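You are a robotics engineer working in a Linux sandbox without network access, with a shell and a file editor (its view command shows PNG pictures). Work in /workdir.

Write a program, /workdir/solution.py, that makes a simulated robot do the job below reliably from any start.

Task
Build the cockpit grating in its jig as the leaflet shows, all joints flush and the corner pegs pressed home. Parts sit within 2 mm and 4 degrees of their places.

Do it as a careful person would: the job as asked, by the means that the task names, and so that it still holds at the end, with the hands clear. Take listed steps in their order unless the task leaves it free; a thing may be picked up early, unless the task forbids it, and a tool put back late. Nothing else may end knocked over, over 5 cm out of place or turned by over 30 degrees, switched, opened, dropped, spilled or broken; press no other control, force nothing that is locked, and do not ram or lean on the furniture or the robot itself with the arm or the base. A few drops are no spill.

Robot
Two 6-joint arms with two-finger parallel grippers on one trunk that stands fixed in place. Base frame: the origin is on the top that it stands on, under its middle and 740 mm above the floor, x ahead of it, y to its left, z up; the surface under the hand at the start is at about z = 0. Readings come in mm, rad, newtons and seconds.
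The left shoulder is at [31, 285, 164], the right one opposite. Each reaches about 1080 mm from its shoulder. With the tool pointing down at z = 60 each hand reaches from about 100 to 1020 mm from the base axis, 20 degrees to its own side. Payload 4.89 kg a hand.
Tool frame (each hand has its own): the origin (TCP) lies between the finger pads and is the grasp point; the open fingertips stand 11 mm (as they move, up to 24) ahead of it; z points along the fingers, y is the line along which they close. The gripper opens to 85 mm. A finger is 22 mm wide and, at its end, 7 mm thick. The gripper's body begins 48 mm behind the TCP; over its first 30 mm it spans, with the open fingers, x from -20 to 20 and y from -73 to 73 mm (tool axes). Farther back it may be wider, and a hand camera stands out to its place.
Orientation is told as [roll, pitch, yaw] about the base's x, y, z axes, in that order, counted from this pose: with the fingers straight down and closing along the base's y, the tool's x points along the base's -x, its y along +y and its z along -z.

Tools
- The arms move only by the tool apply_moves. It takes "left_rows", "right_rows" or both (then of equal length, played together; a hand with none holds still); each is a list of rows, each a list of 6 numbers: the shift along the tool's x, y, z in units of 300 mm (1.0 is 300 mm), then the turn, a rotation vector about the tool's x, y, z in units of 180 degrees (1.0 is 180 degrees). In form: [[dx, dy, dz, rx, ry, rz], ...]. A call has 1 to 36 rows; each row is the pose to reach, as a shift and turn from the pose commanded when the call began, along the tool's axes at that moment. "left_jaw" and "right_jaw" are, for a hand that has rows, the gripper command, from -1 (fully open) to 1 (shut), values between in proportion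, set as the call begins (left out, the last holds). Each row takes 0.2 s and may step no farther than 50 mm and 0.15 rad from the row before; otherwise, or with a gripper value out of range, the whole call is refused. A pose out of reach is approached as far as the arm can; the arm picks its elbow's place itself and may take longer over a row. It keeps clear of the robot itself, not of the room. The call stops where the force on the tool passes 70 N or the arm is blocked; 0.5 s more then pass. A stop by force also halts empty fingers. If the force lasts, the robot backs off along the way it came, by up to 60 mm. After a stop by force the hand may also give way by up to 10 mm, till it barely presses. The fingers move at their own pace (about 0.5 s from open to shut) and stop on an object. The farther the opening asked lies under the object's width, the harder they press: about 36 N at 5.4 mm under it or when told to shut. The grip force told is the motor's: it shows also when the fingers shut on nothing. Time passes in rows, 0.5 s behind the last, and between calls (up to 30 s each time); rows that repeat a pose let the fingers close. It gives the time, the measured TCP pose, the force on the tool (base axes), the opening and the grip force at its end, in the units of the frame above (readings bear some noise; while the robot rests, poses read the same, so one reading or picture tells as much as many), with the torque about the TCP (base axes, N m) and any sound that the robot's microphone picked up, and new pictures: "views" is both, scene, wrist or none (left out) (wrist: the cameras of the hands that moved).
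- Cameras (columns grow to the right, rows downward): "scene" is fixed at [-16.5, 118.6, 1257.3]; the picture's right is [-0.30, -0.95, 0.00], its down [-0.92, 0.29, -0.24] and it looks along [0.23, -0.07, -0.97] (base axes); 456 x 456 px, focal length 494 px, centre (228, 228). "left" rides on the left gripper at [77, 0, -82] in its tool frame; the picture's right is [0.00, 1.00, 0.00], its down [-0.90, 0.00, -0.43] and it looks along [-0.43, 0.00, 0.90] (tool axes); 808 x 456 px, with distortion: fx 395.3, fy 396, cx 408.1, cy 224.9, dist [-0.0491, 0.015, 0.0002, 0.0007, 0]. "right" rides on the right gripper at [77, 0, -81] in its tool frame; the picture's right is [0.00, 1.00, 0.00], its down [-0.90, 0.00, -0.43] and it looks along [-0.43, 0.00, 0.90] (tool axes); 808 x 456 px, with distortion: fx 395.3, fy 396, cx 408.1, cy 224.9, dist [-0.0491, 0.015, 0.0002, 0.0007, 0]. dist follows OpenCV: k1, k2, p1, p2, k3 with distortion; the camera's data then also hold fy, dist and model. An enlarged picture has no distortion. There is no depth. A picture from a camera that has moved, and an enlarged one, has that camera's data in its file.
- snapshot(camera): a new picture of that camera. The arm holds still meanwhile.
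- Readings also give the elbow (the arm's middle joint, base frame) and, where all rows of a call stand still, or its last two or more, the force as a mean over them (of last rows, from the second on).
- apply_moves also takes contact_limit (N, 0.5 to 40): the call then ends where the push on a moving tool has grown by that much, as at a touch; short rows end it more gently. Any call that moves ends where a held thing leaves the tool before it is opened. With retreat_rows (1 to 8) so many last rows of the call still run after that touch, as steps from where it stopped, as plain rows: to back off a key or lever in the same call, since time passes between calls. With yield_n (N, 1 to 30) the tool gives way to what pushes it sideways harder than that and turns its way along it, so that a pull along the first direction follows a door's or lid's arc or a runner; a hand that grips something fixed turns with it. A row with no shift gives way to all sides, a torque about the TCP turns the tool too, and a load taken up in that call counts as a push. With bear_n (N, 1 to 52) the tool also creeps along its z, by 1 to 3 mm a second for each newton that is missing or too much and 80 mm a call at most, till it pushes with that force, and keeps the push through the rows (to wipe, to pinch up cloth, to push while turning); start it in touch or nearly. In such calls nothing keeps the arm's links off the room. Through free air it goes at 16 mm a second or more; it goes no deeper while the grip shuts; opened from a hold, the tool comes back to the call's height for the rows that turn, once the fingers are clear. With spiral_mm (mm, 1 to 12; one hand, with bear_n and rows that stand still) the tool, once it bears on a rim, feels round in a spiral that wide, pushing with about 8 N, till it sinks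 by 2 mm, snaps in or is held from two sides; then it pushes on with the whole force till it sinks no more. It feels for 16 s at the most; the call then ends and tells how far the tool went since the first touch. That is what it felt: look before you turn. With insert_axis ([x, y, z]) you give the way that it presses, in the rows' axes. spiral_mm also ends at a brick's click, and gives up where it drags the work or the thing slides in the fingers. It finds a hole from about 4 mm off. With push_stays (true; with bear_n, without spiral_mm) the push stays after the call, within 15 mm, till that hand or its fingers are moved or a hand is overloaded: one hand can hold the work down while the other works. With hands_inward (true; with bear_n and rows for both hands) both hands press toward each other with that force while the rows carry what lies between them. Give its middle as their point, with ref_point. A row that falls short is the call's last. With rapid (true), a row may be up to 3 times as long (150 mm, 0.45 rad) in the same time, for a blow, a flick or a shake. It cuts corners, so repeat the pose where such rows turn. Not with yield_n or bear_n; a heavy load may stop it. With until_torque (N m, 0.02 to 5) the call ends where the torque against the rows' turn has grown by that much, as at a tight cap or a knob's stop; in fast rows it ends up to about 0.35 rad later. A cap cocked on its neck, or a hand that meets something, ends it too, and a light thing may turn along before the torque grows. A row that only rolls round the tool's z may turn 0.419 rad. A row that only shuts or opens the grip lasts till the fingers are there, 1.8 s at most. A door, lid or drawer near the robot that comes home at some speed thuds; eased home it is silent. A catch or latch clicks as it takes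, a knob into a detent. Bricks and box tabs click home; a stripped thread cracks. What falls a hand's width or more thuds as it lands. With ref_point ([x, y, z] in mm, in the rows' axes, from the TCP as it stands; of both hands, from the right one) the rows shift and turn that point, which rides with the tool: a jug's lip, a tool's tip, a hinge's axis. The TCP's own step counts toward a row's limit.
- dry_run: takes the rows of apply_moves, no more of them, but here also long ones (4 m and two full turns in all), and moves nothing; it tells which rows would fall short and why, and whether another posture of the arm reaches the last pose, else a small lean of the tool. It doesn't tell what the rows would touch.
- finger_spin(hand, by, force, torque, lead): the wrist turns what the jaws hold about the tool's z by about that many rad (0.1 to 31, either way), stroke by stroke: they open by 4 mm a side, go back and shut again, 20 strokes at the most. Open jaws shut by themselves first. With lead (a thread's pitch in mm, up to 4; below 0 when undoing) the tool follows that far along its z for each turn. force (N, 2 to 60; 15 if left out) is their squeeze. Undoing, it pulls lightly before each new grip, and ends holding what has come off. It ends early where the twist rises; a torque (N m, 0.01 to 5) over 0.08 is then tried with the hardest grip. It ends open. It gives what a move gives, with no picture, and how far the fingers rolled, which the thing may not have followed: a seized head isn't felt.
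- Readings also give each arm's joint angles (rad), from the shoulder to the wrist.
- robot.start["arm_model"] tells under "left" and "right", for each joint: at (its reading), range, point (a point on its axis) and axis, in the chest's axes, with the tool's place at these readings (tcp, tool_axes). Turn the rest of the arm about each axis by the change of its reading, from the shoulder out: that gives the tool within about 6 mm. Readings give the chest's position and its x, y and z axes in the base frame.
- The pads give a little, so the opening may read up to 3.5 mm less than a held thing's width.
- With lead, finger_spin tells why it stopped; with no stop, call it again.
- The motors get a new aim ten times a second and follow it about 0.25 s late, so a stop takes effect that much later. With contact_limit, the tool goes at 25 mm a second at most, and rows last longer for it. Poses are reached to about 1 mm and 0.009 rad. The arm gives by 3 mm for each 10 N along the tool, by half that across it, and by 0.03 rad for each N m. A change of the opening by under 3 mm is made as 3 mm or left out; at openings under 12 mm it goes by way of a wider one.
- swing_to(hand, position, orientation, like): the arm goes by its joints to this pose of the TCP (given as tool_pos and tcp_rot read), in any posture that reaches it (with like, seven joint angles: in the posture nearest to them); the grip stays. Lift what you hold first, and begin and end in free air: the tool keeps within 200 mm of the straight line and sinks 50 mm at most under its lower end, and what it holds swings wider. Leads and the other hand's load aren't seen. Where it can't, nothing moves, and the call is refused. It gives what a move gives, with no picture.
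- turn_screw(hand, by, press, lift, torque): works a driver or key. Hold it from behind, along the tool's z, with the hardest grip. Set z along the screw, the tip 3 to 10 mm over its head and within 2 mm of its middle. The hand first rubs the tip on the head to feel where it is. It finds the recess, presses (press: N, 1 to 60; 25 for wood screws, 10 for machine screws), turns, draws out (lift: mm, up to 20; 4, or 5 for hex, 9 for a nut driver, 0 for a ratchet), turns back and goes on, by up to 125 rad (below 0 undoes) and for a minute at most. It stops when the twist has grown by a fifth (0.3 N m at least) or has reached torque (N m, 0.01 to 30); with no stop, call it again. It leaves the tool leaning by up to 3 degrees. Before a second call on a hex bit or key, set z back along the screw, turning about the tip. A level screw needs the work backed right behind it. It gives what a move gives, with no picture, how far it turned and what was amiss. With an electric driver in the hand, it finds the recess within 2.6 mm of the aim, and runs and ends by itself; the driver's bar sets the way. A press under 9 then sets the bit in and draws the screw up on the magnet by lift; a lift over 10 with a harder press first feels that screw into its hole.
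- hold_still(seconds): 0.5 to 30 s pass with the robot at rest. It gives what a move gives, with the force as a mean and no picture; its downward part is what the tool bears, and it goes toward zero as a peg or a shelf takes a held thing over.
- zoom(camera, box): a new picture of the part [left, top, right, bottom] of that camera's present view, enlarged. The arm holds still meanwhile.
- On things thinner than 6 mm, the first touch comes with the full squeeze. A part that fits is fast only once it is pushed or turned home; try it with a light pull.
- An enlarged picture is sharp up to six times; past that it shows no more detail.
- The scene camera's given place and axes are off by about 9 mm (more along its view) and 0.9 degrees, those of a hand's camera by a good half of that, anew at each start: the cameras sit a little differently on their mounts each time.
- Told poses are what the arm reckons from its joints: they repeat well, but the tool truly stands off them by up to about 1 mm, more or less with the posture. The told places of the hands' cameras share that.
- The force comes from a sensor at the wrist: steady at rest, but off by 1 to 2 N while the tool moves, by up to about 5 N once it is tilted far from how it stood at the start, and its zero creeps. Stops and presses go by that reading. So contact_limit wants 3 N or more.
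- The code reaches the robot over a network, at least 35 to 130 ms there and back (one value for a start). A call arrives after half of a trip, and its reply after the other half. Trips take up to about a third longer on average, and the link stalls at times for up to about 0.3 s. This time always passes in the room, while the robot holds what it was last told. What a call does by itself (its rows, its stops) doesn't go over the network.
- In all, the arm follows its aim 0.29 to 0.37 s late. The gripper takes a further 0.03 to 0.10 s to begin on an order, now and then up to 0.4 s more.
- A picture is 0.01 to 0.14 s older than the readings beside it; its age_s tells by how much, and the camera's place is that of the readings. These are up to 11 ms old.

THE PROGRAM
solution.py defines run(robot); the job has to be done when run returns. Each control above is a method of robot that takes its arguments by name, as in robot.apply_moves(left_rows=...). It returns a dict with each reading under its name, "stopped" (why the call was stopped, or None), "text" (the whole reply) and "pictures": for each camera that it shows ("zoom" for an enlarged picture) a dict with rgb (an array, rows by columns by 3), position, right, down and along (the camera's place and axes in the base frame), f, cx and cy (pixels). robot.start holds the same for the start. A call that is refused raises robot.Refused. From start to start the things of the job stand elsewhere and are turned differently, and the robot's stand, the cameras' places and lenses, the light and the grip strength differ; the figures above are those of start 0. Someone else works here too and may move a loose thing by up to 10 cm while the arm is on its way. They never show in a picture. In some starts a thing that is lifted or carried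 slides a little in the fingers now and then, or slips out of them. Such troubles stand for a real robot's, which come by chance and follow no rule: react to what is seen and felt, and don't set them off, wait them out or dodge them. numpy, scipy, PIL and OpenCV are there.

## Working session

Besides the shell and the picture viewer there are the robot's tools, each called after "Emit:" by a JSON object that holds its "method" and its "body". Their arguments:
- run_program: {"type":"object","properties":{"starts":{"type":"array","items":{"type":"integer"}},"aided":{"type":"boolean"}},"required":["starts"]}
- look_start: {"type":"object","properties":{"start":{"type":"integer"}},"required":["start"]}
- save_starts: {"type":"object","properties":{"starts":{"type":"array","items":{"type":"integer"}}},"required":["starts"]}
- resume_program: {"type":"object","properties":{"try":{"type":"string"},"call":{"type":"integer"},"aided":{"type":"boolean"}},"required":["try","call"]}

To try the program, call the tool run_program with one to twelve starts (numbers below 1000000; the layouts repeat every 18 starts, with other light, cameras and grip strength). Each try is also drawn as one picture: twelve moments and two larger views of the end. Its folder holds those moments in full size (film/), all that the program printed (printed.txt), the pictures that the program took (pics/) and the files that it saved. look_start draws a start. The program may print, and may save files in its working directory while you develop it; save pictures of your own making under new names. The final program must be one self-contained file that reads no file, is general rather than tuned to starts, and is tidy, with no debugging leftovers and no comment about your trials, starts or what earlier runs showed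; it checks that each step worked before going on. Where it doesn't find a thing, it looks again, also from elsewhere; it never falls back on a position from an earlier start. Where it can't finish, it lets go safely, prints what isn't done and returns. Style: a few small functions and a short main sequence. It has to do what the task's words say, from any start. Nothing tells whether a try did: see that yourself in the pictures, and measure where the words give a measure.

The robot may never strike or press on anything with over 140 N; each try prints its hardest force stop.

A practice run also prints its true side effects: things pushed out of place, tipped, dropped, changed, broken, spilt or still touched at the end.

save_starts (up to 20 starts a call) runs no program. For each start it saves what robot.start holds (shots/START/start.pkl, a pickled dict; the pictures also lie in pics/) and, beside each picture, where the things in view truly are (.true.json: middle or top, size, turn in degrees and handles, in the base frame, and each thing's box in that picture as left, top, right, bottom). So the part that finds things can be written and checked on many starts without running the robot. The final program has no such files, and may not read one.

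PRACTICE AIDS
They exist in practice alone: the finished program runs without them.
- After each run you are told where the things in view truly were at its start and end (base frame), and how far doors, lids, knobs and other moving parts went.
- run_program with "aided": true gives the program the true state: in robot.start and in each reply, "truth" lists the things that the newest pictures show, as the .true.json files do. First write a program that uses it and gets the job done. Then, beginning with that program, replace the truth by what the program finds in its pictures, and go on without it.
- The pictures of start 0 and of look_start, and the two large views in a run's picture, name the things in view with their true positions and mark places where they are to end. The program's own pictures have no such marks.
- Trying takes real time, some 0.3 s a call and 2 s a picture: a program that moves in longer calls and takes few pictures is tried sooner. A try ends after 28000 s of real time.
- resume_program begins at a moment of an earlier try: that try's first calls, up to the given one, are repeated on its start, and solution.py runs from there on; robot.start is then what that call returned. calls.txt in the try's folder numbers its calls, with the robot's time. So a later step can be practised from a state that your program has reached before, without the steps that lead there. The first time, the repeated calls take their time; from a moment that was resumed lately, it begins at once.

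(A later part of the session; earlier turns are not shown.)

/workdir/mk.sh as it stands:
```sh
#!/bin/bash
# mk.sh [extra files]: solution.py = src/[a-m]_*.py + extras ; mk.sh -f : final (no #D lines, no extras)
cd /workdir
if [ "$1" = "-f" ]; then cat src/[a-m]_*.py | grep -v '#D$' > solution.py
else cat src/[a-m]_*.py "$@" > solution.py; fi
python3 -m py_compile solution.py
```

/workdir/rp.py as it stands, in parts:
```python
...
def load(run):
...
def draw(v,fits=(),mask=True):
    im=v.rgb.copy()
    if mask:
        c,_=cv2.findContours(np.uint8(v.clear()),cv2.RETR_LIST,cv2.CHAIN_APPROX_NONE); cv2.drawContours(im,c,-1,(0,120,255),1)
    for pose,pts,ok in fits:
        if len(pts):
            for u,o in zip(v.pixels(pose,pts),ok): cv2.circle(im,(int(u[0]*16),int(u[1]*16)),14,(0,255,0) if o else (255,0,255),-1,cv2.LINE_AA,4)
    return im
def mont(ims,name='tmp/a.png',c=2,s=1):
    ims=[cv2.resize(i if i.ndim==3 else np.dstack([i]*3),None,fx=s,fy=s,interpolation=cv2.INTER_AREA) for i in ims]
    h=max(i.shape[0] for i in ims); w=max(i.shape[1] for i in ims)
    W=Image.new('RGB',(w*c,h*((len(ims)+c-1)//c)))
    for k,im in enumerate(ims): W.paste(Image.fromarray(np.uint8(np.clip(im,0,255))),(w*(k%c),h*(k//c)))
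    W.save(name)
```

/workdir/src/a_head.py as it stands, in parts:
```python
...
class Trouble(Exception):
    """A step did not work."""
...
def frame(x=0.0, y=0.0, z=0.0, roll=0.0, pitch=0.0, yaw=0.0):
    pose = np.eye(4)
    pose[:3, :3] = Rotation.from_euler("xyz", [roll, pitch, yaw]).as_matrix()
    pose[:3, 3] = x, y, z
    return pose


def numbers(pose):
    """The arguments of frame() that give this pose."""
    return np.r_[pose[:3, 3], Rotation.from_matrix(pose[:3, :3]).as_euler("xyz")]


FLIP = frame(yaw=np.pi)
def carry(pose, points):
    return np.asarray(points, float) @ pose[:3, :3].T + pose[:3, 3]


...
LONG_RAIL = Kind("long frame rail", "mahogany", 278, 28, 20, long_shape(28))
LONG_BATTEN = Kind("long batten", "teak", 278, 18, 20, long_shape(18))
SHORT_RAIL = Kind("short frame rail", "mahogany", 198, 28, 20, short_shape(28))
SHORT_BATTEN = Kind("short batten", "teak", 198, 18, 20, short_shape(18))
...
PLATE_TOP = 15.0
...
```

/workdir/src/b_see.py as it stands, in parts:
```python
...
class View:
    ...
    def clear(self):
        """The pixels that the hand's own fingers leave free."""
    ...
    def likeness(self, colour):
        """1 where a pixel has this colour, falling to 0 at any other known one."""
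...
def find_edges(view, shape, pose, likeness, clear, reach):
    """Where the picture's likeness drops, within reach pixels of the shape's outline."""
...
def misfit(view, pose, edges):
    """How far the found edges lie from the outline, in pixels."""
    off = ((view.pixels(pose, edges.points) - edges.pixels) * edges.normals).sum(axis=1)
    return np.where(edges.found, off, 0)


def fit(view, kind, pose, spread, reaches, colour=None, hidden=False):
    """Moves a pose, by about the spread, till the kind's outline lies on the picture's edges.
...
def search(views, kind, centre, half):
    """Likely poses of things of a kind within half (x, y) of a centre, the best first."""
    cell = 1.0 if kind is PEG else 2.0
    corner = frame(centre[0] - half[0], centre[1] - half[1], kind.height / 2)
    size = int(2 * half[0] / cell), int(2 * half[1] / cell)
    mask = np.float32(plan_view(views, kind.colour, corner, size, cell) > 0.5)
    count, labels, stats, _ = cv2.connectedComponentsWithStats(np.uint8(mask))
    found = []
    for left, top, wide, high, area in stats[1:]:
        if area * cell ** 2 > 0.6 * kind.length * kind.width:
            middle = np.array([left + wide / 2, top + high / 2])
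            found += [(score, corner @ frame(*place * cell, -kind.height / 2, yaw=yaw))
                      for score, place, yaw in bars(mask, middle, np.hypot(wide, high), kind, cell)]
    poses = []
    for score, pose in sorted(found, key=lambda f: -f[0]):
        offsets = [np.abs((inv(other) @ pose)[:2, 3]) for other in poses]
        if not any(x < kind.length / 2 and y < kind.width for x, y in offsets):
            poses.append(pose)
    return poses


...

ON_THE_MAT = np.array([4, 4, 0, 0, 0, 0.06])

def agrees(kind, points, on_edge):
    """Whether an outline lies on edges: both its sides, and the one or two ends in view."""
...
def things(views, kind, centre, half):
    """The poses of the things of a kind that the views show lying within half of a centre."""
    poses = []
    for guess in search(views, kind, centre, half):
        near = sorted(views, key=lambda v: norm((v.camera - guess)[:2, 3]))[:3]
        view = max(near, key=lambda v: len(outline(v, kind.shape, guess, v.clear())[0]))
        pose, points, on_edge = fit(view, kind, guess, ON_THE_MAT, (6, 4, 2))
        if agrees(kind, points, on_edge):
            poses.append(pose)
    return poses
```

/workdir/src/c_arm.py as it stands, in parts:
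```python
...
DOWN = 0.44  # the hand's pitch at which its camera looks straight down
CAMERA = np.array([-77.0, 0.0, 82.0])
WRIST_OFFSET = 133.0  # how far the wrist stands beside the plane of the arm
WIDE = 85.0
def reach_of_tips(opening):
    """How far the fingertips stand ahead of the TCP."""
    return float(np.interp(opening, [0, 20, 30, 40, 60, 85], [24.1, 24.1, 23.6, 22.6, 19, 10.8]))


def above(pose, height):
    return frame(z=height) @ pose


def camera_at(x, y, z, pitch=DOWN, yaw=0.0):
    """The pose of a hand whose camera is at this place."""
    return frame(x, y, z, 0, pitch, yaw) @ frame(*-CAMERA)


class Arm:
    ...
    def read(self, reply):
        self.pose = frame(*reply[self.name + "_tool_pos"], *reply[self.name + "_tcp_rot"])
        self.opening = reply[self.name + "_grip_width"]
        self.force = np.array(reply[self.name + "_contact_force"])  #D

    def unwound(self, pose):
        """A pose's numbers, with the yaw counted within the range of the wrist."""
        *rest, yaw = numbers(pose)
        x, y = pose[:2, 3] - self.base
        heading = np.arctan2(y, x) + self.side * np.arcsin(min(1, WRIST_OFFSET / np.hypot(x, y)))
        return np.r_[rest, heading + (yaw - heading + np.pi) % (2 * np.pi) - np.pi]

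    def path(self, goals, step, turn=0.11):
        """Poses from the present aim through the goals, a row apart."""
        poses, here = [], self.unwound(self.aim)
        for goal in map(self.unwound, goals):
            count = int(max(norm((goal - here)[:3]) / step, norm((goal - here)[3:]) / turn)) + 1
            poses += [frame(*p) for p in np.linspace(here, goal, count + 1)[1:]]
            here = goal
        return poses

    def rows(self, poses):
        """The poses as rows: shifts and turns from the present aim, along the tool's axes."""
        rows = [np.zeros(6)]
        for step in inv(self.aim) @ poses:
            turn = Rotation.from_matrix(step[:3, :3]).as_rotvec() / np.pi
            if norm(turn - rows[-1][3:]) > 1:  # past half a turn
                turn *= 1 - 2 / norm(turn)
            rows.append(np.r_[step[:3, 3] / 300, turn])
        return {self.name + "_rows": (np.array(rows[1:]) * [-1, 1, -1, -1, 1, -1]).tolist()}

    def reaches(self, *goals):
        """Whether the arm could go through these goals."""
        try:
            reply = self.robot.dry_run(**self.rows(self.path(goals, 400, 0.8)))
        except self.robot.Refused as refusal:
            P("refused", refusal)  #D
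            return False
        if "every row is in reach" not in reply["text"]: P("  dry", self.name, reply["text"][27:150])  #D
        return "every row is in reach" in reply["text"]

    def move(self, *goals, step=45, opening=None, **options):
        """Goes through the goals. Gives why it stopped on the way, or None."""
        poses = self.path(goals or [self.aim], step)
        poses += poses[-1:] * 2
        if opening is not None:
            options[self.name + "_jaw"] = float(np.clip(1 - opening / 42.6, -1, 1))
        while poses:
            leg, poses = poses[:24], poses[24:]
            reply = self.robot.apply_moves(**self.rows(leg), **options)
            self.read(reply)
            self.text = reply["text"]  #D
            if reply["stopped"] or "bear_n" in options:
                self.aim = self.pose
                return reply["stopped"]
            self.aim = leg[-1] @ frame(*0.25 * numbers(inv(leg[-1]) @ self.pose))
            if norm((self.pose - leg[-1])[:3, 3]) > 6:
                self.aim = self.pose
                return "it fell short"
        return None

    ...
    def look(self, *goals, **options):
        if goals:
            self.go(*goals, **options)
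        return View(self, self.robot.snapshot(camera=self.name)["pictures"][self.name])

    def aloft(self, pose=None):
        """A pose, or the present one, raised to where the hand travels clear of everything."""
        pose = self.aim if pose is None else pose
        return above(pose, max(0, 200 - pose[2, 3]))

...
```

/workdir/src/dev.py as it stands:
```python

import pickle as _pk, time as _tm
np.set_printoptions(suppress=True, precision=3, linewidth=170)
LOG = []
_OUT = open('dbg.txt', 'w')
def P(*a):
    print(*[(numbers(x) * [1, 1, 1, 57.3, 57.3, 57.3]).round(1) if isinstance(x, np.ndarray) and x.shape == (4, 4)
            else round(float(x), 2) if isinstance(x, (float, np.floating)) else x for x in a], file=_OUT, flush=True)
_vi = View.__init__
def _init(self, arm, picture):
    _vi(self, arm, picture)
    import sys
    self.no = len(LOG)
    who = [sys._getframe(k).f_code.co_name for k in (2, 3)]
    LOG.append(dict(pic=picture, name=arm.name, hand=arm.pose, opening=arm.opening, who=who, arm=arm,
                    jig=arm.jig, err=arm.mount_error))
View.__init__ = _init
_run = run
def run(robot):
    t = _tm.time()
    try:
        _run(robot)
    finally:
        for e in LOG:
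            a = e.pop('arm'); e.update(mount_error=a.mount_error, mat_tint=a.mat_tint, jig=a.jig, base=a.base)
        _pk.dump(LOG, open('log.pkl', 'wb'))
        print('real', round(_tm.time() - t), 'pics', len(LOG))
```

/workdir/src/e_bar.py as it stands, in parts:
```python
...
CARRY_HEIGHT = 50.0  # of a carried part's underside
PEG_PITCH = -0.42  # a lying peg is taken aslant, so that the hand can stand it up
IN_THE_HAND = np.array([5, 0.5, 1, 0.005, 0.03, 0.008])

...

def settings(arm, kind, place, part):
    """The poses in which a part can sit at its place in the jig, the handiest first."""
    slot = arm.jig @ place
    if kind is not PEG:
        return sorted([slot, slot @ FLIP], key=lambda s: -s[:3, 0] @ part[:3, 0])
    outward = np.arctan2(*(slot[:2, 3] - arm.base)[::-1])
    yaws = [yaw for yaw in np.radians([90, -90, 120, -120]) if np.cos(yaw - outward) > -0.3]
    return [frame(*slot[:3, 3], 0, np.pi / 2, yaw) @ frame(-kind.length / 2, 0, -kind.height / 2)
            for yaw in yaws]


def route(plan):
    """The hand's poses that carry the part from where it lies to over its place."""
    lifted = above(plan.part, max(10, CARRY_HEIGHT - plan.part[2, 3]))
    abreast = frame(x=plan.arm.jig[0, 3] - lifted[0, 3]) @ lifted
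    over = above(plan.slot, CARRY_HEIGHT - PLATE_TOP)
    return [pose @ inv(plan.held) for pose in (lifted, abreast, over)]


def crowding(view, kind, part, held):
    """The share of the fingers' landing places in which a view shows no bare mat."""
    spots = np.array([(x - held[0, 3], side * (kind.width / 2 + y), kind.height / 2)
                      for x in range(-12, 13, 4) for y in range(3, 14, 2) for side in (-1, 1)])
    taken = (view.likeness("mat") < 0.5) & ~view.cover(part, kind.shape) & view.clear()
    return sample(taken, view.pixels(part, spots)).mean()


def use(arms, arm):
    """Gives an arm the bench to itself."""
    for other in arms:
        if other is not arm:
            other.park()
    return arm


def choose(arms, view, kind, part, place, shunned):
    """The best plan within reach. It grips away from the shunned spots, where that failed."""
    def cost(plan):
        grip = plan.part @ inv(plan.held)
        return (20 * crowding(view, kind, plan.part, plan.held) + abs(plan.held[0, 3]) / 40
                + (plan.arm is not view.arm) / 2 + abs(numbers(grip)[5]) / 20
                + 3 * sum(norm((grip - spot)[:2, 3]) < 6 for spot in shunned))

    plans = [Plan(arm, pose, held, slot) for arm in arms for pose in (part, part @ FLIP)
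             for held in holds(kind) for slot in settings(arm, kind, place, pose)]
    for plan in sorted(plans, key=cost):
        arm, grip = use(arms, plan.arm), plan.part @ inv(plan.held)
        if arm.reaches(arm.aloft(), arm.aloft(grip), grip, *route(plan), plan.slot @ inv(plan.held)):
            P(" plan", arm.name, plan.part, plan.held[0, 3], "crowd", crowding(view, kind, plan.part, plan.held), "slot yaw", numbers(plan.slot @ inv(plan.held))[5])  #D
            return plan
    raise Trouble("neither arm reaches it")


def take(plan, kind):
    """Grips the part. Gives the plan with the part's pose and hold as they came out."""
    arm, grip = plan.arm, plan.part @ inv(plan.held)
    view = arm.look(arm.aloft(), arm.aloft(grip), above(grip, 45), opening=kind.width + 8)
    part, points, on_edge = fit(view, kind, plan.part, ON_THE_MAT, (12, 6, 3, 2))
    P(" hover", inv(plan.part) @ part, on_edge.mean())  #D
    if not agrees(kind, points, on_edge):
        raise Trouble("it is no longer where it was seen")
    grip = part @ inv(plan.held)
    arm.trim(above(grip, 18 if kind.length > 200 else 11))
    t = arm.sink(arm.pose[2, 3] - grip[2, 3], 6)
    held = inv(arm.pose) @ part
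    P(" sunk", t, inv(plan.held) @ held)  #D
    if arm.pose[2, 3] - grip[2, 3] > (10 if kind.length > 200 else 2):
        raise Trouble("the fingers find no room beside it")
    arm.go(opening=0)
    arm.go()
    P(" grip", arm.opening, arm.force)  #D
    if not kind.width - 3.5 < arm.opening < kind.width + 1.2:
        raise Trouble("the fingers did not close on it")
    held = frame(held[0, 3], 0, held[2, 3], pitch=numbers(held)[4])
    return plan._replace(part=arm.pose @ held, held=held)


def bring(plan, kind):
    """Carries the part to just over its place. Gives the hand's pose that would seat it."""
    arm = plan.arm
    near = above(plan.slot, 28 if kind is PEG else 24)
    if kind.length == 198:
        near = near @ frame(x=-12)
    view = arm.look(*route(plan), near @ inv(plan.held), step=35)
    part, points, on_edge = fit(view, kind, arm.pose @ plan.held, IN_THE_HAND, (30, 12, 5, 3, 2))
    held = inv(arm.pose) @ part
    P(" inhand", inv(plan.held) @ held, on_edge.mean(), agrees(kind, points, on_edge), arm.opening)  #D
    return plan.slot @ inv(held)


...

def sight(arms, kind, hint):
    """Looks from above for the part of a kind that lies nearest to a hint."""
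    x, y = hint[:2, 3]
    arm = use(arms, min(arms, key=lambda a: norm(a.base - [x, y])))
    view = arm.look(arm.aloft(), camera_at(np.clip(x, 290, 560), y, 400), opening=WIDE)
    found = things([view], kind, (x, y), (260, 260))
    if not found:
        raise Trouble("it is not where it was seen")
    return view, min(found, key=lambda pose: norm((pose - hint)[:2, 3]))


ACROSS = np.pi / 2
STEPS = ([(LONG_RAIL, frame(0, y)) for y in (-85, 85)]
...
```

View /workdir/runs/012_start0/film.png

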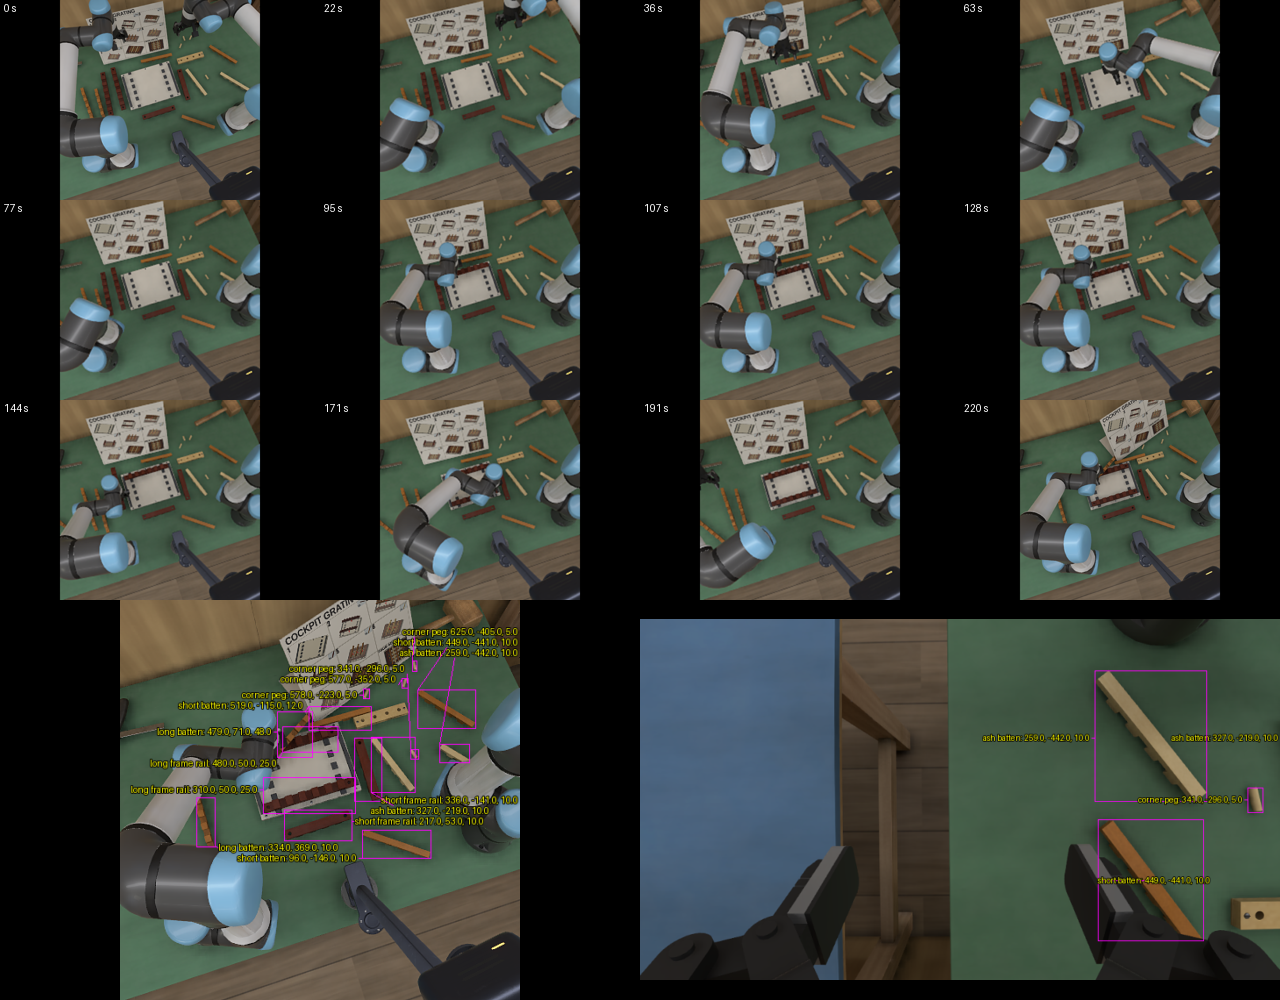

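```bash
cd /workdir && python3 - <<'E'
s=open('src/c_arm.py').read()
old=s[s.index("    def path(self"):s.index("    def rows(self")]
new='''    def path(self, goals, pivot, step, turn):
        """Poses a row apart, from the present aim through the goals. The pivot, a point in the
        hand's frame, goes straight."""
        knots = [np.r_[carry(pose, pivot), self.unwound(pose)[3:]] for pose in (self.aim, *goals)]
        poses = []
        for here, goal in zip(knots, knots[1:]):
            count = int(max(norm((goal - here)[:3]) / step, norm((goal - here)[3:]) / turn)) + 1
            poses += [frame(*p) @ inv(frame(*pivot)) for p in np.linspace(here, goal, count + 1)[1:]]
        return poses

'''
s=s.replace(old,new)
s=s.replace('''    def reaches(self, *goals):''','''    def reaches(self, *goals, pivot=TCP):''')
s=s.replace("self.path(goals, 400, 0.8)","self.path(goals, pivot, 400, 0.8)")
s=s.replace("def move(self, *goals, step=45, opening=None, **options):","def move(self, *goals, pivot=TCP, step=45, opening=None, **options):")
s=s.replace("self.path(goals or [self.aim], step)","self.path(goals or [self.aim], pivot, step, 0.11)")
s=s.replace("CAMERA = np.array","TCP = np.zeros(3)\nCAMERA = np.array")
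open('src/c_arm.py','w').write(s)
s=open('src/e_bar.py').read()
s=s.replace('''def settings(arm, kind, place, part):
    """The poses in which a part can sit at its place in the jig, the handiest first."""''','''def settings(arm, kind, place):
    """The poses in which a part can sit at its place in the jig."""''')
s=s.replace("return sorted([slot, slot @ FLIP], key=lambda s: -s[:3, 0] @ part[:3, 0])","return [slot, slot @ FLIP]")
s=s.replace("settings(arm, kind, place, pose)","settings(arm, kind, place)")
old=s[s.index("def route(plan)"):s.index("def crowding")]
new='''def route(plan):
    """The hand's poses that carry the part from where it lies to over its place. It turns only
    abreast of the jig, midway between the robot and the leaflet."""
    lifted = above(plan.part, max(10, CARRY_HEIGHT - plan.part[2, 3]))
    over = above(plan.slot, CARRY_HEIGHT - PLATE_TOP)
    abreast = [frame(x=plan.arm.jig[0, 3] - pose[0, 3]) @ pose for pose in (lifted, over)]
    return [pose @ inv(plan.held) for pose in (lifted, *abreast, over)]


'''
s=s.replace(old,new)
s=s.replace('''        grip = plan.part @ inv(plan.held)
        return (20 * crowding(view, kind, plan.part, plan.held) + abs(plan.held[0, 3]) / 40
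                + (plan.arm is not view.arm) / 2 + abs(numbers(grip)[5]) / 20
                + 3 * sum(norm((grip - spot)[:2, 3]) < 6 for spot in shunned))''','''        grip, seat = (plan.arm.unwound(pose @ inv(plan.held)) for pose in (plan.part, plan.slot))
        return (20 * crowding(view, kind, plan.part, plan.held) + abs(plan.held[0, 3]) / 40
                + (plan.arm is not view.arm) / 2 + abs(grip[5]) / 10 + abs(grip[5] - seat[5]) / 15
                + 3 * sum(norm(grip[:2] - spot) < 6 for spot in shunned))''')
s=s.replace('''        if arm.reaches(arm.aloft(), arm.aloft(grip), grip, *route(plan), plan.slot @ inv(plan.held)):''','''        if arm.reaches(arm.aloft(), arm.aloft(grip), grip, *route(plan), plan.slot @ inv(plan.held),
                       pivot=plan.held[:3, 3]):''')
s=s.replace("near @ inv(plan.held), step=35)","near @ inv(plan.held), pivot=plan.held[:3, 3], step=35)")
open('src/e_bar.py','w').write(s)
E
./mk.sh src/dev.py && echo ok
```

```text
ok
```

Emit:
{"method": "run_program", "body": {"starts": [0]}}

```text
start 0: the program crashed; ended at 432 s after 244 calls; force stops 0; side effects: none; picture: runs/013_start0/film.png
truly, at the start (base frame, mm): long frame rail middle [436.0, 243.0, 10.0], turned -1.0 degrees; long frame rail middle [424.0, 316.0, 10.0], turned 177.0 degrees; long batten middle [334.0, 369.0, 10.0], turned 2.0 degrees; long batten middle [365.0, 440.0, 10.0], turned 5.0 degrees; short frame rail middle [217.0, 53.0, 10.0], turned -89.0 degrees; short frame rail middle [336.0, -141.0, 10.0], turned -3.0 degrees; short batten middle [551.0, -37.0, 10.0], turned 87.0 degrees; ash batten middle [327.0, -219.0, 10.0], turned 17.0 degrees; short batten middle [96.0, -146.0, 10.0], turned 53.0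 degrees; ash batten middle [259.0, -442.0, 10.0], turned 39.0 degrees; short batten middle [449.0, -441.0, 10.0], turned 37.0 degrees; corner peg middle [341.0, -296.0, 5.0], turned 104.0 degrees; corner peg middle [589.0, -209.0, 5.0], turned 51.0 degrees; corner peg middle [632.0, -248.0, 5.0], turned -88.0 degrees; corner peg middle [625.0, -289.0, 5.0], turned -132.0 degrees; leaflet middle [699.0, 74.0, 133.0], turned -93.0 degrees
truly, at the end (base frame, mm): long frame rail middle [310.0, 50.0, 25.0], turned -90.0 degrees; long frame rail middle [480.0, 50.0, 25.0], turned 90.0 degrees; long batten middle [395.0, 50.0, 25.0], turned -90.0 degrees; long batten middle [435.0, 50.0, 25.0], turned -90.0 degrees; long batten middle [355.0, 50.0, 25.0], turned 90.0 degrees; short frame rail middle [394.0, 175.0, 25.0], turned -180.0 degrees; short frame rail middle [336.0, -141.0, 10.0], turned -3.0 degrees; short batten middle [551.0, -37.0, 10.0], turned 87.0 degrees; ash batten middle [327.0, -219.0, 10.0], turned 17.0 degrees; short batten middle [96.0, -146.0, 10.0], turned 53.0 degrees; ash batten middle [259.0, -442.0, 10.0], turned 39.0 degrees; short batten middle [449.0, -441.0, 10.0], turned 37.0 degrees; corner peg middle [341.0, -296.0, 5.0], turned 104.0 degrees; corner peg middle [589.0, -209.0, 5.0], turned 51.0 degrees; corner peg middle [632.0, -248.0, 5.0], turned -88.0 degrees; corner peg middle [625.0, -289.0, 5.0], turned -132.0 degrees
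real 190 pics 36
Traceback (most recent call last):
  File "solution.py", line 710, in run
    _run(robot)
    ~~~~^^^^^^^
  File "solution.py", line 685, in run
    plan = take(choose(arms, view, kind, part, place, []), kind)
  File "solution.py", line 576, in take
    raise Trouble("it is no longer where it was seen")
<run_path>.Trouble: it is no longer where it was seen
```

```bash
cd /workdir && tail -42 runs/013_start0/dbg.txt | cut -c1-230; cat > t.py <<'E'
from rp import *
V=load(13)
print([(i,v.who) for i,v in enumerate(V)][-4:])
v0,v=V[-2],V[-1]
F=things([v0],SHORT_RAIL,(217,53),(260,260)); print([numbers(p) for p in F])
p=F[0]
r=fit(v,SHORT_RAIL,p,ON_THE_MAT,(12,6,3,2))
print(numbers(r[0]))
mont([draw(v0),draw(v,[r]),draw(V[-3]),v.likeness('mahogany')*255])
E
python3 t.py
```

```text
 press -100 -0.48 -0.48 -0.48
 press 100 -0.48 -0.48 -0.48
long batten [0. 0. 0. 0. 0. 0.] 2
  dry left  row 3, 4 (row 3: the arm would meet the robot's body; short by 88.0 mm and 0.0 rad; another posture of the arm reaches the
  dry left  row 3, 4 (row 3: the arm would meet the robot's body; short by 88.0 mm and 0.0 rad; another posture of the arm reaches the
 plan left [ 332.7  369.6    0.     0.     0.  -178.5] 71.0 crowd 0.0 slot yaw 1.57
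 hover [-0.5 -0.   0.   0.   0.  -0.1] 1.0
 sunk False [-0.1  0.2  0.3 -0.1 -0.  -0.1]
 grip 18.0 [0.6 0.  0.1]
 inhand [-0.3  1.2 -0.2 -0.   0.   0.1] 1.0 True 18.0
 above [-0.3 -0.1  9.5 -0.1 -0.3  0.2]
 laid True [-0.2  0.1  0.2 -0.  -0.2  0.2] [ 0.5 -0.2  0.6]
 press 20 -0.28 -0.28 -0.28
 press -100 -0.18 -0.28 -0.28
 press 100 -0.28 -0.28 -0.28
long batten [ 0. 40.  0.  0.  0.  0.] 1
  dry left  row 3, 4 (row 3: the arm would meet the robot's body; short by 119.0 mm and 0.0 rad; another posture of the arm reaches th
  dry left  row 3, 4 (row 3: the arm would meet the robot's body; short by 119.0 mm and 0.0 rad; another posture of the arm reaches th
 plan left [ 272.8  573.1    0.     0.     0.  -144.5] 71.0 crowd 0.0 slot yaw 1.57
 hover [ 0.1  0.2  0.   0.   0.  -0.1] 0.99
 sunk False [-0.   0.4  0.5  0.1 -0.1  0.2]
 grip 18.0 [0.1 0.5 0. ]
 inhand [-0.4  1.  -0.1  0.1 -0.1  0.1] 1.0 True 18.0
 above [ 0.1  0.1 10.5 -0.  -0.2 -0. ]
 laid True [-0.  -0.1 -0.3 -0.1 -0.2 -0. ] [0.1 0.1 0.4]
 press 20 -0.28 -0.28 -0.28
 press -100 -0.28 -0.28 -0.28
 press 100 -0.28 -0.28 -0.28
short frame rail [125.   0.   0.   0.   0.  90.] 2
 plan left [216.3  53.8   0.    0.    0.   90.6] 31.0 crowd 0.01 slot yaw -0.0
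 hover [-0.  -0.1  0.   0.   0.  -0.1] 1.0
 sunk False [-0.1 -0.4 -0.5  0.   0.  -0.3]
 grip 28.1 [ 0.1 -0.1  0.7]
 inhand [-0.8  0.4  0.2 -0.1 -0.1 -0.4] 0.88 True 28.1
 above [-0.2  0.1 13.1  0.   0.  -0.2]
 laid True [ 0.3  0.2  5.6  0.   0.  -0.2] [0.  0.5 1.3]
 press 0 -0.38 -0.38 -0.38
 press -75 -0.18 -0.18 -0.18
 press 75 -0.38 -0.38 -0.38
short frame rail [-125.    0.    0.    0.    0.   90.] 1
 plan right [ 335.7 -142.     0.     0.     0.    -2.9] 31.0 crowd 0.0 slot yaw 0.0
 hover [ 0.6 -0.2  0.   0.   0.  -0. ] 0.94
[(32, ['take', 'run']), (33, ['bring', 'lay']), (34, ['sight', 'run']), (35, ['take', 'run'])]
[array([ 335.703, -142.038,    0.   ,    0.   ,    0.   ,   -0.051])]
[ 336.249 -142.223    0.       0.       0.      -0.051]
```

View /workdir/tmp/a.png

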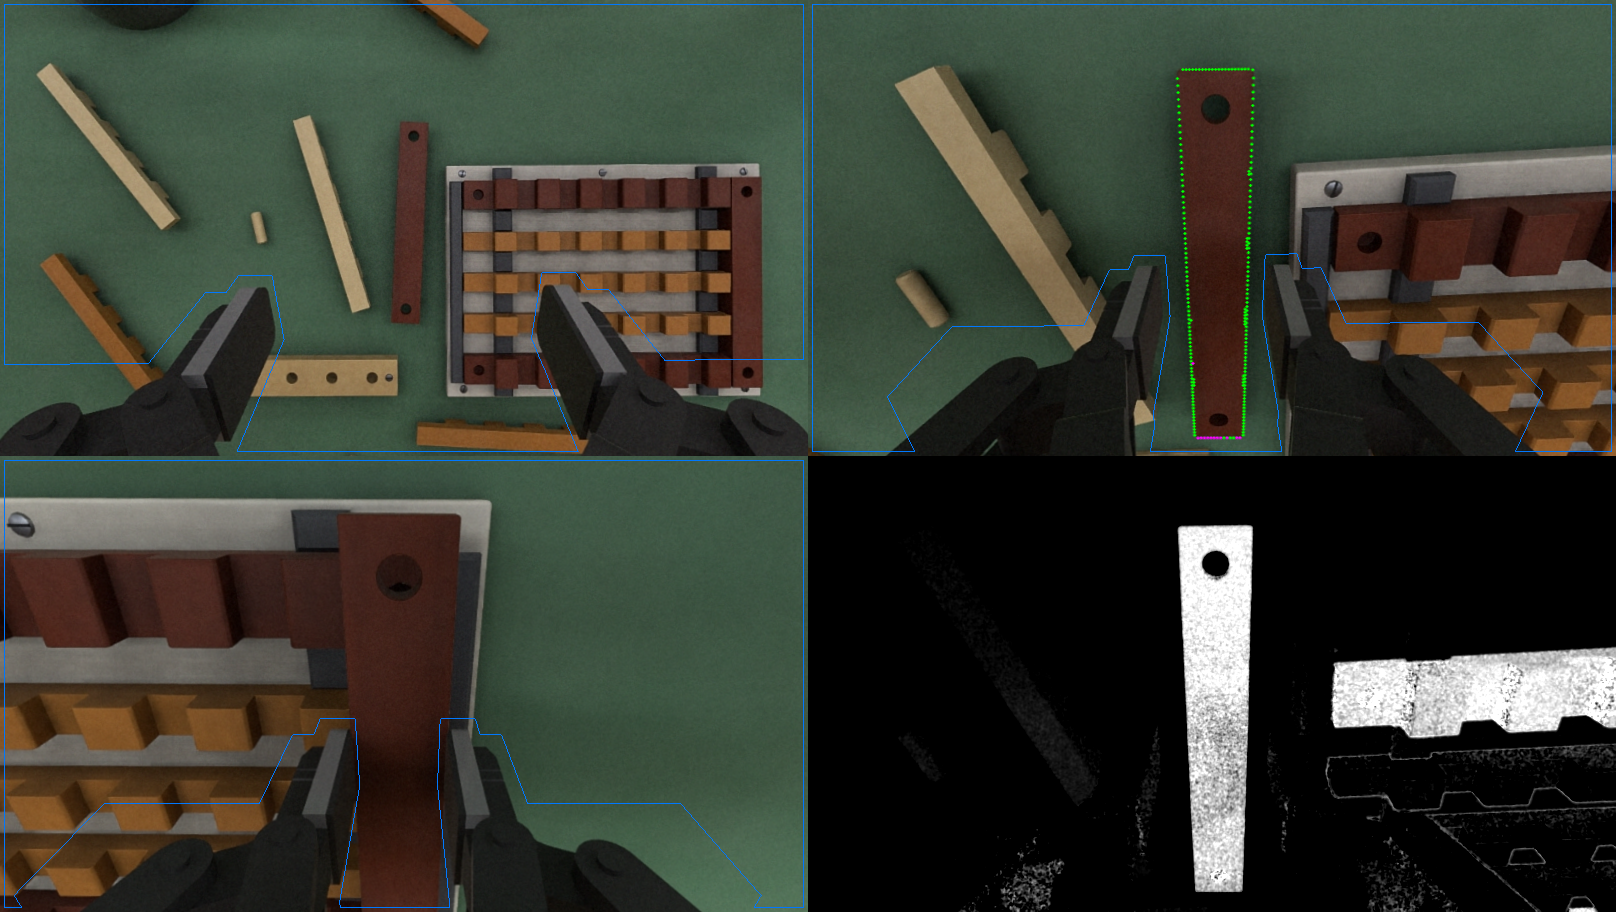

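```bash
cd /workdir && cat > t.py <<'E'
from rp import *
V=load(13)
K=[LONG_RAIL]*2+[LONG_BATTEN]*3+[SHORT_RAIL]*2
T=[i for i,v in enumerate(V) if v.who[0]=='take']
for i,k in zip(T,K):
    v0,v=V[i-1],V[i]
    F=things([v0],k,v.hand[:2,3],(260,260)); p=min(F,key=lambda p:norm((p-v.hand)[:2,3]))
    if p[:3,0]@v.hand[:3,0]<0: p=p@FLIP
    for sp in (ON_THE_MAT,np.array([4,4,1.5,0.0,0.01,.06])):
        q,pts,ok=fit(v,k,p,sp,(12,6,3,2))
        e=find_edges(v,k.shape,q,v.likeness(k.colour),v.clear(),5); m=misfit(v,q,e)
        near=e.points[:,0]<-k.length/2+.01; far=e.points[:,0]>k.length/2-.01
        L=~near&~far&(e.points[:,1]>0); R=~near&~far&(e.points[:,1]<0)
        print(k.name,(numbers(inv(p)@q)*[1,1,1,57,57,57]).round(2),'near/far/L/R',[round(float(np.median(m[s])),1) if s.any() else None for s in (near,far,L,R)])
print()
for i,k in zip(T[:-1],K):
    v=V[i+1]
    held=frame(k.length/2-68,0,(15 if k.length>200 else 6)-20-reach_of_tips(k.width))
    for col in (None,):
        q,pts,ok=fit(v,k,v.hand@held,np.array([5,3,2,0.005,0.03,0.02]),(30,12,5,3,2),col)
        h=inv(v.hand)@q
        e=find_edges(v,k.shape,q,v.likeness(k.colour),v.clear(),5); m=misfit(v,q,e)
        print(k.name,(numbers(inv(held)@h)*[1,1,1,57,57,57]).round(2),'y at tcp',inv(h)[1,3].round(2),np.median(m).round(1))
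E
python3 t.py
```

```text
long frame rail [ 0.74 -0.29  0.    0.    0.   -0.03] near/far/L/R [0.3, None, 0.3, 0.3]
long frame rail [ 0.61 -0.29  1.1  -0.    0.05 -0.05] near/far/L/R [0.5, None, 0.6, 0.6]
long frame rail [ 0.7  -0.25  0.    0.    0.   -0.03] near/far/L/R [0.4, None, 0.4, 0.4]
long frame rail [ 0.65 -0.23  1.03  0.   -0.43 -0.02] near/far/L/R [0.5, None, 0.5, 0.5]
long batten [-0.43 -0.27  0.    0.    0.   -0.08] near/far/L/R [-0.3, None, -0.1, -0.1]
long batten [-0.65 -0.25  1.56  0.    0.54 -0.09] near/far/L/R [0.3, None, 0.2, 0.3]
long batten [-0.47 -0.04  0.    0.    0.   -0.07] near/far/L/R [-0.3, None, -0.2, -0.2]
long batten [-0.7   0.    2.28  0.    0.33 -0.08] near/far/L/R [0.3, None, 0.3, 0.3]
long batten [ 0.08  0.15  0.    0.    0.   -0.09] near/far/L/R [-0.3, None, -0.3, -0.3]
long batten [-0.09  0.16  1.58 -0.    0.4  -0.1 ] near/far/L/R [0.0, None, 0.0, 0.0]
short frame rail [-0.01 -0.06  0.    0.    0.   -0.07] near/far/L/R [0.7, None, 0.7, 0.7]
short frame rail [-0.11 -0.05  0.23  0.    0.3  -0.07] near/far/L/R [0.7, None, 0.8, 0.8]
short frame rail [ 0.56 -0.16  0.    0.    0.   -0.02] near/far/L/R [0.5, 2.1, 0.4, 0.5]
short frame rail [ 0.8  -0.17 -1.55  0.   -0.09 -0.01] near/far/L/R [0.1, 0.2, 0.1, 0.2]

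long frame rail [ 0.13 -0.48  0.92 -0.    0.18 -0.05] y at tcp 0.42 1.0
long frame rail [ 0.04  0.2   1.04 -0.16  0.1   0.22] y at tcp -0.01 0.9
long batten [-0.9   1.47  0.43  0.11 -0.    0.16] y at tcp -1.22 0.3
long batten [-0.32  1.3   0.17  0.1  -0.14  0.13] y at tcp -1.09 0.1
long batten [-0.4   1.13  0.87  0.15 -0.32  0.17] y at tcp -0.85 0.2
short frame rail [-0.81  0.35 -0.02 -0.02 -0.28 -0.42] y at tcp -0.59 0.0
```

```bash
cd /workdir && python3 - <<'E'
s=open('src/b_see.py').read()
s=s.replace("ON_THE_MAT = np.array([4, 4, 0, 0, 0, 0.06])","ON_THE_MAT = np.array([4, 4, 1.5, 0, 0, 0.06])")
s=s.replace("            poses.append(pose)\n    return poses\n","            poses.append(pose)\n    return poses\n")
s=s.replace('''        if agrees(kind, points, on_edge):
            poses.append(pose)''','''        if agrees(kind, points, on_edge):
            poses.append(frame(z=guess[2, 3] - pose[2, 3]) @ pose)''')
open('src/b_see.py','w').write(s)
s=open('src/e_bar.py').read()
s=s.replace("IN_THE_HAND = np.array([5, 0.5, 1, 0.005, 0.03, 0.008])","IN_THE_HAND = np.array([5, 1.5, 1, 0.005, 0.03, 0.008])")
s=s.replace('''    grip = part @ inv(plan.held)
    arm.trim''','''    part[2, 3] = plan.part[2, 3]
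    grip = part @ inv(plan.held)
    arm.trim''')
open('src/e_bar.py','w').write(s)
E
./mk.sh src/dev.py && echo ok
```

```text
ok
```

Emit:
{"method": "run_program", "body": {"starts": [0]}}

```text
start 0: the program crashed; ended at 594 s after 343 calls; force stops 0; side effects: none; picture: runs/014_start0/film.png
truly, at the start (base frame, mm): long frame rail middle [436.0, 243.0, 10.0], turned -1.0 degrees; long frame rail middle [424.0, 316.0, 10.0], turned 177.0 degrees; long batten middle [334.0, 369.0, 10.0], turned 2.0 degrees; long batten middle [365.0, 440.0, 10.0], turned 5.0 degrees; short frame rail middle [217.0, 53.0, 10.0], turned -89.0 degrees; short frame rail middle [336.0, -141.0, 10.0], turned -3.0 degrees; short batten middle [551.0, -37.0, 10.0], turned 87.0 degrees; ash batten middle [327.0, -219.0, 10.0], turned 17.0 degrees; short batten middle [96.0, -146.0, 10.0], turned 53.0 degrees; ash batten middle [259.0, -442.0, 10.0], turned 39.0 degrees; short batten middle [449.0, -441.0, 10.0], turned 37.0 degrees; corner peg middle [341.0, -296.0, 5.0], turned 104.0 degrees; corner peg middle [589.0, -209.0, 5.0], turned 51.0 degrees; corner peg middle [632.0, -248.0, 5.0], turned -88.0 degrees; corner peg middle [625.0, -289.0, 5.0], turned -132.0 degrees; leaflet middle [699.0, 74.0, 133.0], turned -93.0 degrees
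truly, at the end (base frame, mm): long frame rail middle [310.0, 50.0, 25.0], turned -90.0 degrees; long frame rail middle [480.0, 50.0, 25.0], turned 90.0 degrees; long batten middle [395.0, 50.0, 25.0], turned -90.0 degrees; long batten middle [435.0, 50.0, 25.0], turned -90.0 degrees; long batten middle [355.0, 50.0, 25.0], turned 90.0 degrees; short frame rail middle [394.0, 175.0, 25.0], turned -180.0 degrees; short frame rail middle [394.0, -75.0, 25.0], turned 0.0 degrees; short batten middle [395.0, 130.0, 25.0], turned 0.0 degrees; ash batten middle [327.0, -219.0, 10.0], turned 17.0 degrees; short batten middle [96.0, -146.0, 10.0], turned 53.0 degrees; ash batten middle [259.0, -442.0, 10.0], turned 39.0 degrees; short batten middle [394.0, 50.0, 25.0], turned 0.0 degrees; corner peg middle [341.0, -296.0, 5.0], turned 104.0 degrees; corner peg middle [589.0, -209.0, 5.0], turned 51.0 degrees; bar clamp middle [720.0, 580.0, 15.0], turned 86.0 degrees
real 267 pics 44
Traceback (most recent call last):
  File "solution.py", line 711, in run
    _run(robot)
    ~~~~^^^^^^^
  File "solution.py", line 685, in run
    view, part = sight(arms, kind, hints[kind.name].pop(0))
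                 ~~~~~^^^^^^^^^^^^^^^^^^^^^^^^^^^^^^^^^^^^^
  File "solution.py", line 656, in sight
    raise Trouble("it is not where it was seen")
<run_path>.Trouble: it is not where it was seen
```

```bash
cd /workdir && tail -34 runs/014_start0/dbg.txt | cut -c1-230; cat > t.py <<'E'
from rp import *
V=load(14)
v=V[-1]
G=search([v],SHORT_BATTEN,(96,-146),(260,260)); print([numbers(p) for p in G])
r=[fit(v,SHORT_BATTEN,p,ON_THE_MAT,(6,4,2)) for p in G]
mont([draw(v,r),draw(V[-2])])
E
python3 t.py
```

```text
short frame rail [-125.    0.    0.    0.    0.   90.] 1
 plan right [ 335.8 -142.     0.     0.     0.    -3. ] 31.0 crowd 0.0 slot yaw -0.0
 hover [ 0.7 -0.3 -1.3  0.   0.  -0. ] 1.0
 sunk False [-0.3 -0.3  0.1  0.1  0.1 -0.2]
 grip 28.1 [0.7 0.1 1.1]
 inhand [-0.3 -0.9  0.3  0.  -0.2 -0.1] 0.9 True 28.1
 above [-0.5 -0.2 13.1  0.2  0.2 -0.3]
 laid True [ 0.6 -0.3  8.2  0.1  0.2 -0.3] [ 0.4  0.1 -0.4]
 press 0 -0.23 -0.23 -0.23
 press -75 -0.23 -0.23 -0.23
 press 75 -0.23 -0.23 -0.23
short batten [80.  0.  0.  0.  0. 90.] 3
 plan right [551.6 -38.    0.    0.    0.   86.7] 31.0 crowd 0.03 slot yaw -0.0
 hover [ 0.8  0.2 -1.3  0.   0.  -0.1] 0.89
 sunk False [ 0.  -0.1 -0.6  0.   0.1  0.1]
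 grip 18.0 [ 0.4 -0.2  0.6]
 inhand [ 0.2 -0.3  0.3 -0.1  0.1  0.2] 0.55 False 18.0
 above [-0.1 -0.1 13.1  0.1 -0.1  0.2]
 laid True [-0.2 -0.   5.9  0.  -0.   0.2] [1.6 0.5 1.2]
 press 0 -0.23 -0.23 -0.23
 press -75 -0.23 -0.23 -0.23
 press 75 -0.23 -0.23 -0.23
short batten [ 0.  0.  0.  0.  0. 90.] 2
 plan right [ 448.3 -442.2    0.     0.     0.    37.1] 31.0 crowd 0.0 slot yaw -0.0
 hover [ 0.4  0.1 -1.1  0.   0.  -0.1] 0.91
 sunk False [ 0.2 -0.3  0.4 -0.1 -0.2 -0.3]
 grip 18.0 [0.9 0.2 0.3]
 inhand [ 0.9 -0.3  0.1  0.1 -0.   0.6] 0.49 False 18.0
 above [-0.   0.2 12.7 -0.1 -0.2  0.1]
 laid True [-0.   0.2  6.2  0.1 -0.2  0.2] [1.5 0.1 0.9]
 press 0 -0.23 -0.23 -0.23
 press -75 -0.13 -0.13 -0.13
 press 75 -0.23 -0.23 -0.23
short batten [-80.   0.   0.   0.   0.  90.] 1
[array([ 107.574, -128.313,    0.   ,    0.   ,    0.   ,    0.942])]
```

View /workdir/tmp/a.png

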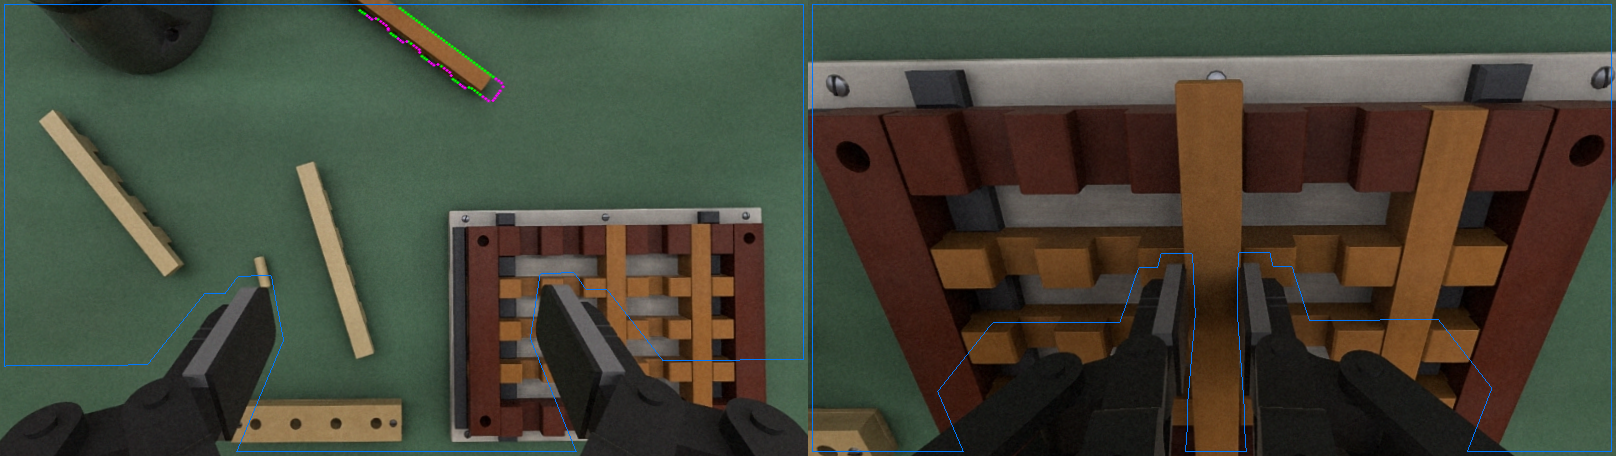

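```bash
cd /workdir && python3 - <<'E'
s=open('src/e_bar.py').read()
old=s[s.index("def sight(arms"):s.index("ACROSS = ")]
new='''def look_at(arm, x, y):
    """A view of a spot on the bench, from as nearly above it as the arm can get."""
    for out in (20, 80, 140, 200, 260):
        camera = min(x + out, 560)
        pose = camera_at(camera, y, 400, DOWN + np.arctan2(camera - x - 20, 400))
        if arm.reaches(arm.aloft(), pose):
            return arm.look(arm.aloft(), pose, opening=WIDE)
    raise Trouble("the hand can't get over it")


def sight(arms, kind, hint):
    """Looks from above for the part of a kind that lies nearest to a hint."""
    x, y = hint[:2, 3]
    view = look_at(use(arms, min(arms, key=lambda a: norm(a.base - [x, y]))), x, y)
    found = things([view], kind, (x, y), (260, 260))
    if not found:
        raise Trouble("it is not where it was seen")
    return view, min(found, key=lambda pose: norm((pose - hint)[:2, 3]))


'''
s=s.replace(old,new)
open('src/e_bar.py','w').write(s)
E
./mk.sh src/dev.py && echo ok
```

```text
ok
```

Emit:
{"method": "run_program", "body": {"starts": [0]}}

```text
start 0: the program crashed; ended at 84 s after 45 calls; force stops 0; side effects: none; picture: runs/015_start0/film.png
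truly, at the start (base frame, mm): long frame rail middle [436.0, 243.0, 10.0], turned -1.0 degrees; long frame rail middle [424.0, 316.0, 10.0], turned 177.0 degrees; long batten middle [334.0, 369.0, 10.0], turned 2.0 degrees; long batten middle [365.0, 440.0, 10.0], turned 5.0 degrees; short frame rail middle [217.0, 53.0, 10.0], turned -89.0 degrees; short frame rail middle [336.0, -141.0, 10.0], turned -3.0 degrees; short batten middle [551.0, -37.0, 10.0], turned 87.0 degrees; ash batten middle [327.0, -219.0, 10.0], turned 17.0 degrees; short batten middle [96.0, -146.0, 10.0], turned 53.0 degrees; ash batten middle [259.0, -442.0, 10.0], turned 39.0 degrees; short batten middle [449.0, -441.0, 10.0], turned 37.0 degrees; corner peg middle [341.0, -296.0, 5.0], turned 104.0 degrees; corner peg middle [589.0, -209.0, 5.0], turned 51.0 degrees; corner peg middle [632.0, -248.0, 5.0], turned -88.0 degrees; corner peg middle [625.0, -289.0, 5.0], turned -132.0 degrees; leaflet middle [699.0, 74.0, 133.0], turned -93.0 degrees
truly, at the end (base frame, mm): long frame rail middle [436.0, 243.0, 10.0], turned -1.0 degrees; long frame rail middle [504.0, 332.0, 10.0], turned 174.0 degrees; long batten middle [334.0, 369.0, 10.0], turned 2.0 degrees; long batten middle [365.0, 440.0, 10.0], turned 5.0 degrees; long batten middle [274.0, 573.0, 10.0], turned -144.0 degrees; short frame rail middle [217.0, 53.0, 10.0], turned -89.0 degrees; short frame rail middle [336.0, -141.0, 10.0], turned -3.0 degrees; short batten middle [551.0, -37.0, 10.0], turned 87.0 degrees; ash batten middle [327.0, -219.0, 10.0], turned 17.0 degrees; short batten middle [96.0, -146.0, 10.0], turned 53.0 degrees; ash batten middle [259.0, -442.0, 10.0], turned 39.0 degrees; short batten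 middle [449.0, -441.0, 10.0], turned 37.0 degrees; corner peg middle [341.0, -296.0, 5.0], turned 104.0 degrees; corner peg middle [589.0, -209.0, 5.0], turned 51.0 degrees; corner peg middle [632.0, -248.0, 5.0], turned -88.0 degrees; corner peg middle [625.0, -289.0, 5.0], turned -132.0 degrees
real 41 pics 18
Traceback (most recent call last):
  File "solution.py", line 720, in run
    _run(robot)
    ~~~~^^^^^^^
  File "solution.py", line 695, in run
    plan = take(choose(arms, view, kind, part, place, []), kind)
  File "solution.py", line 576, in take
    raise Trouble("it is no longer where it was seen")
<run_path>.Trouble: it is no longer where it was seen
```

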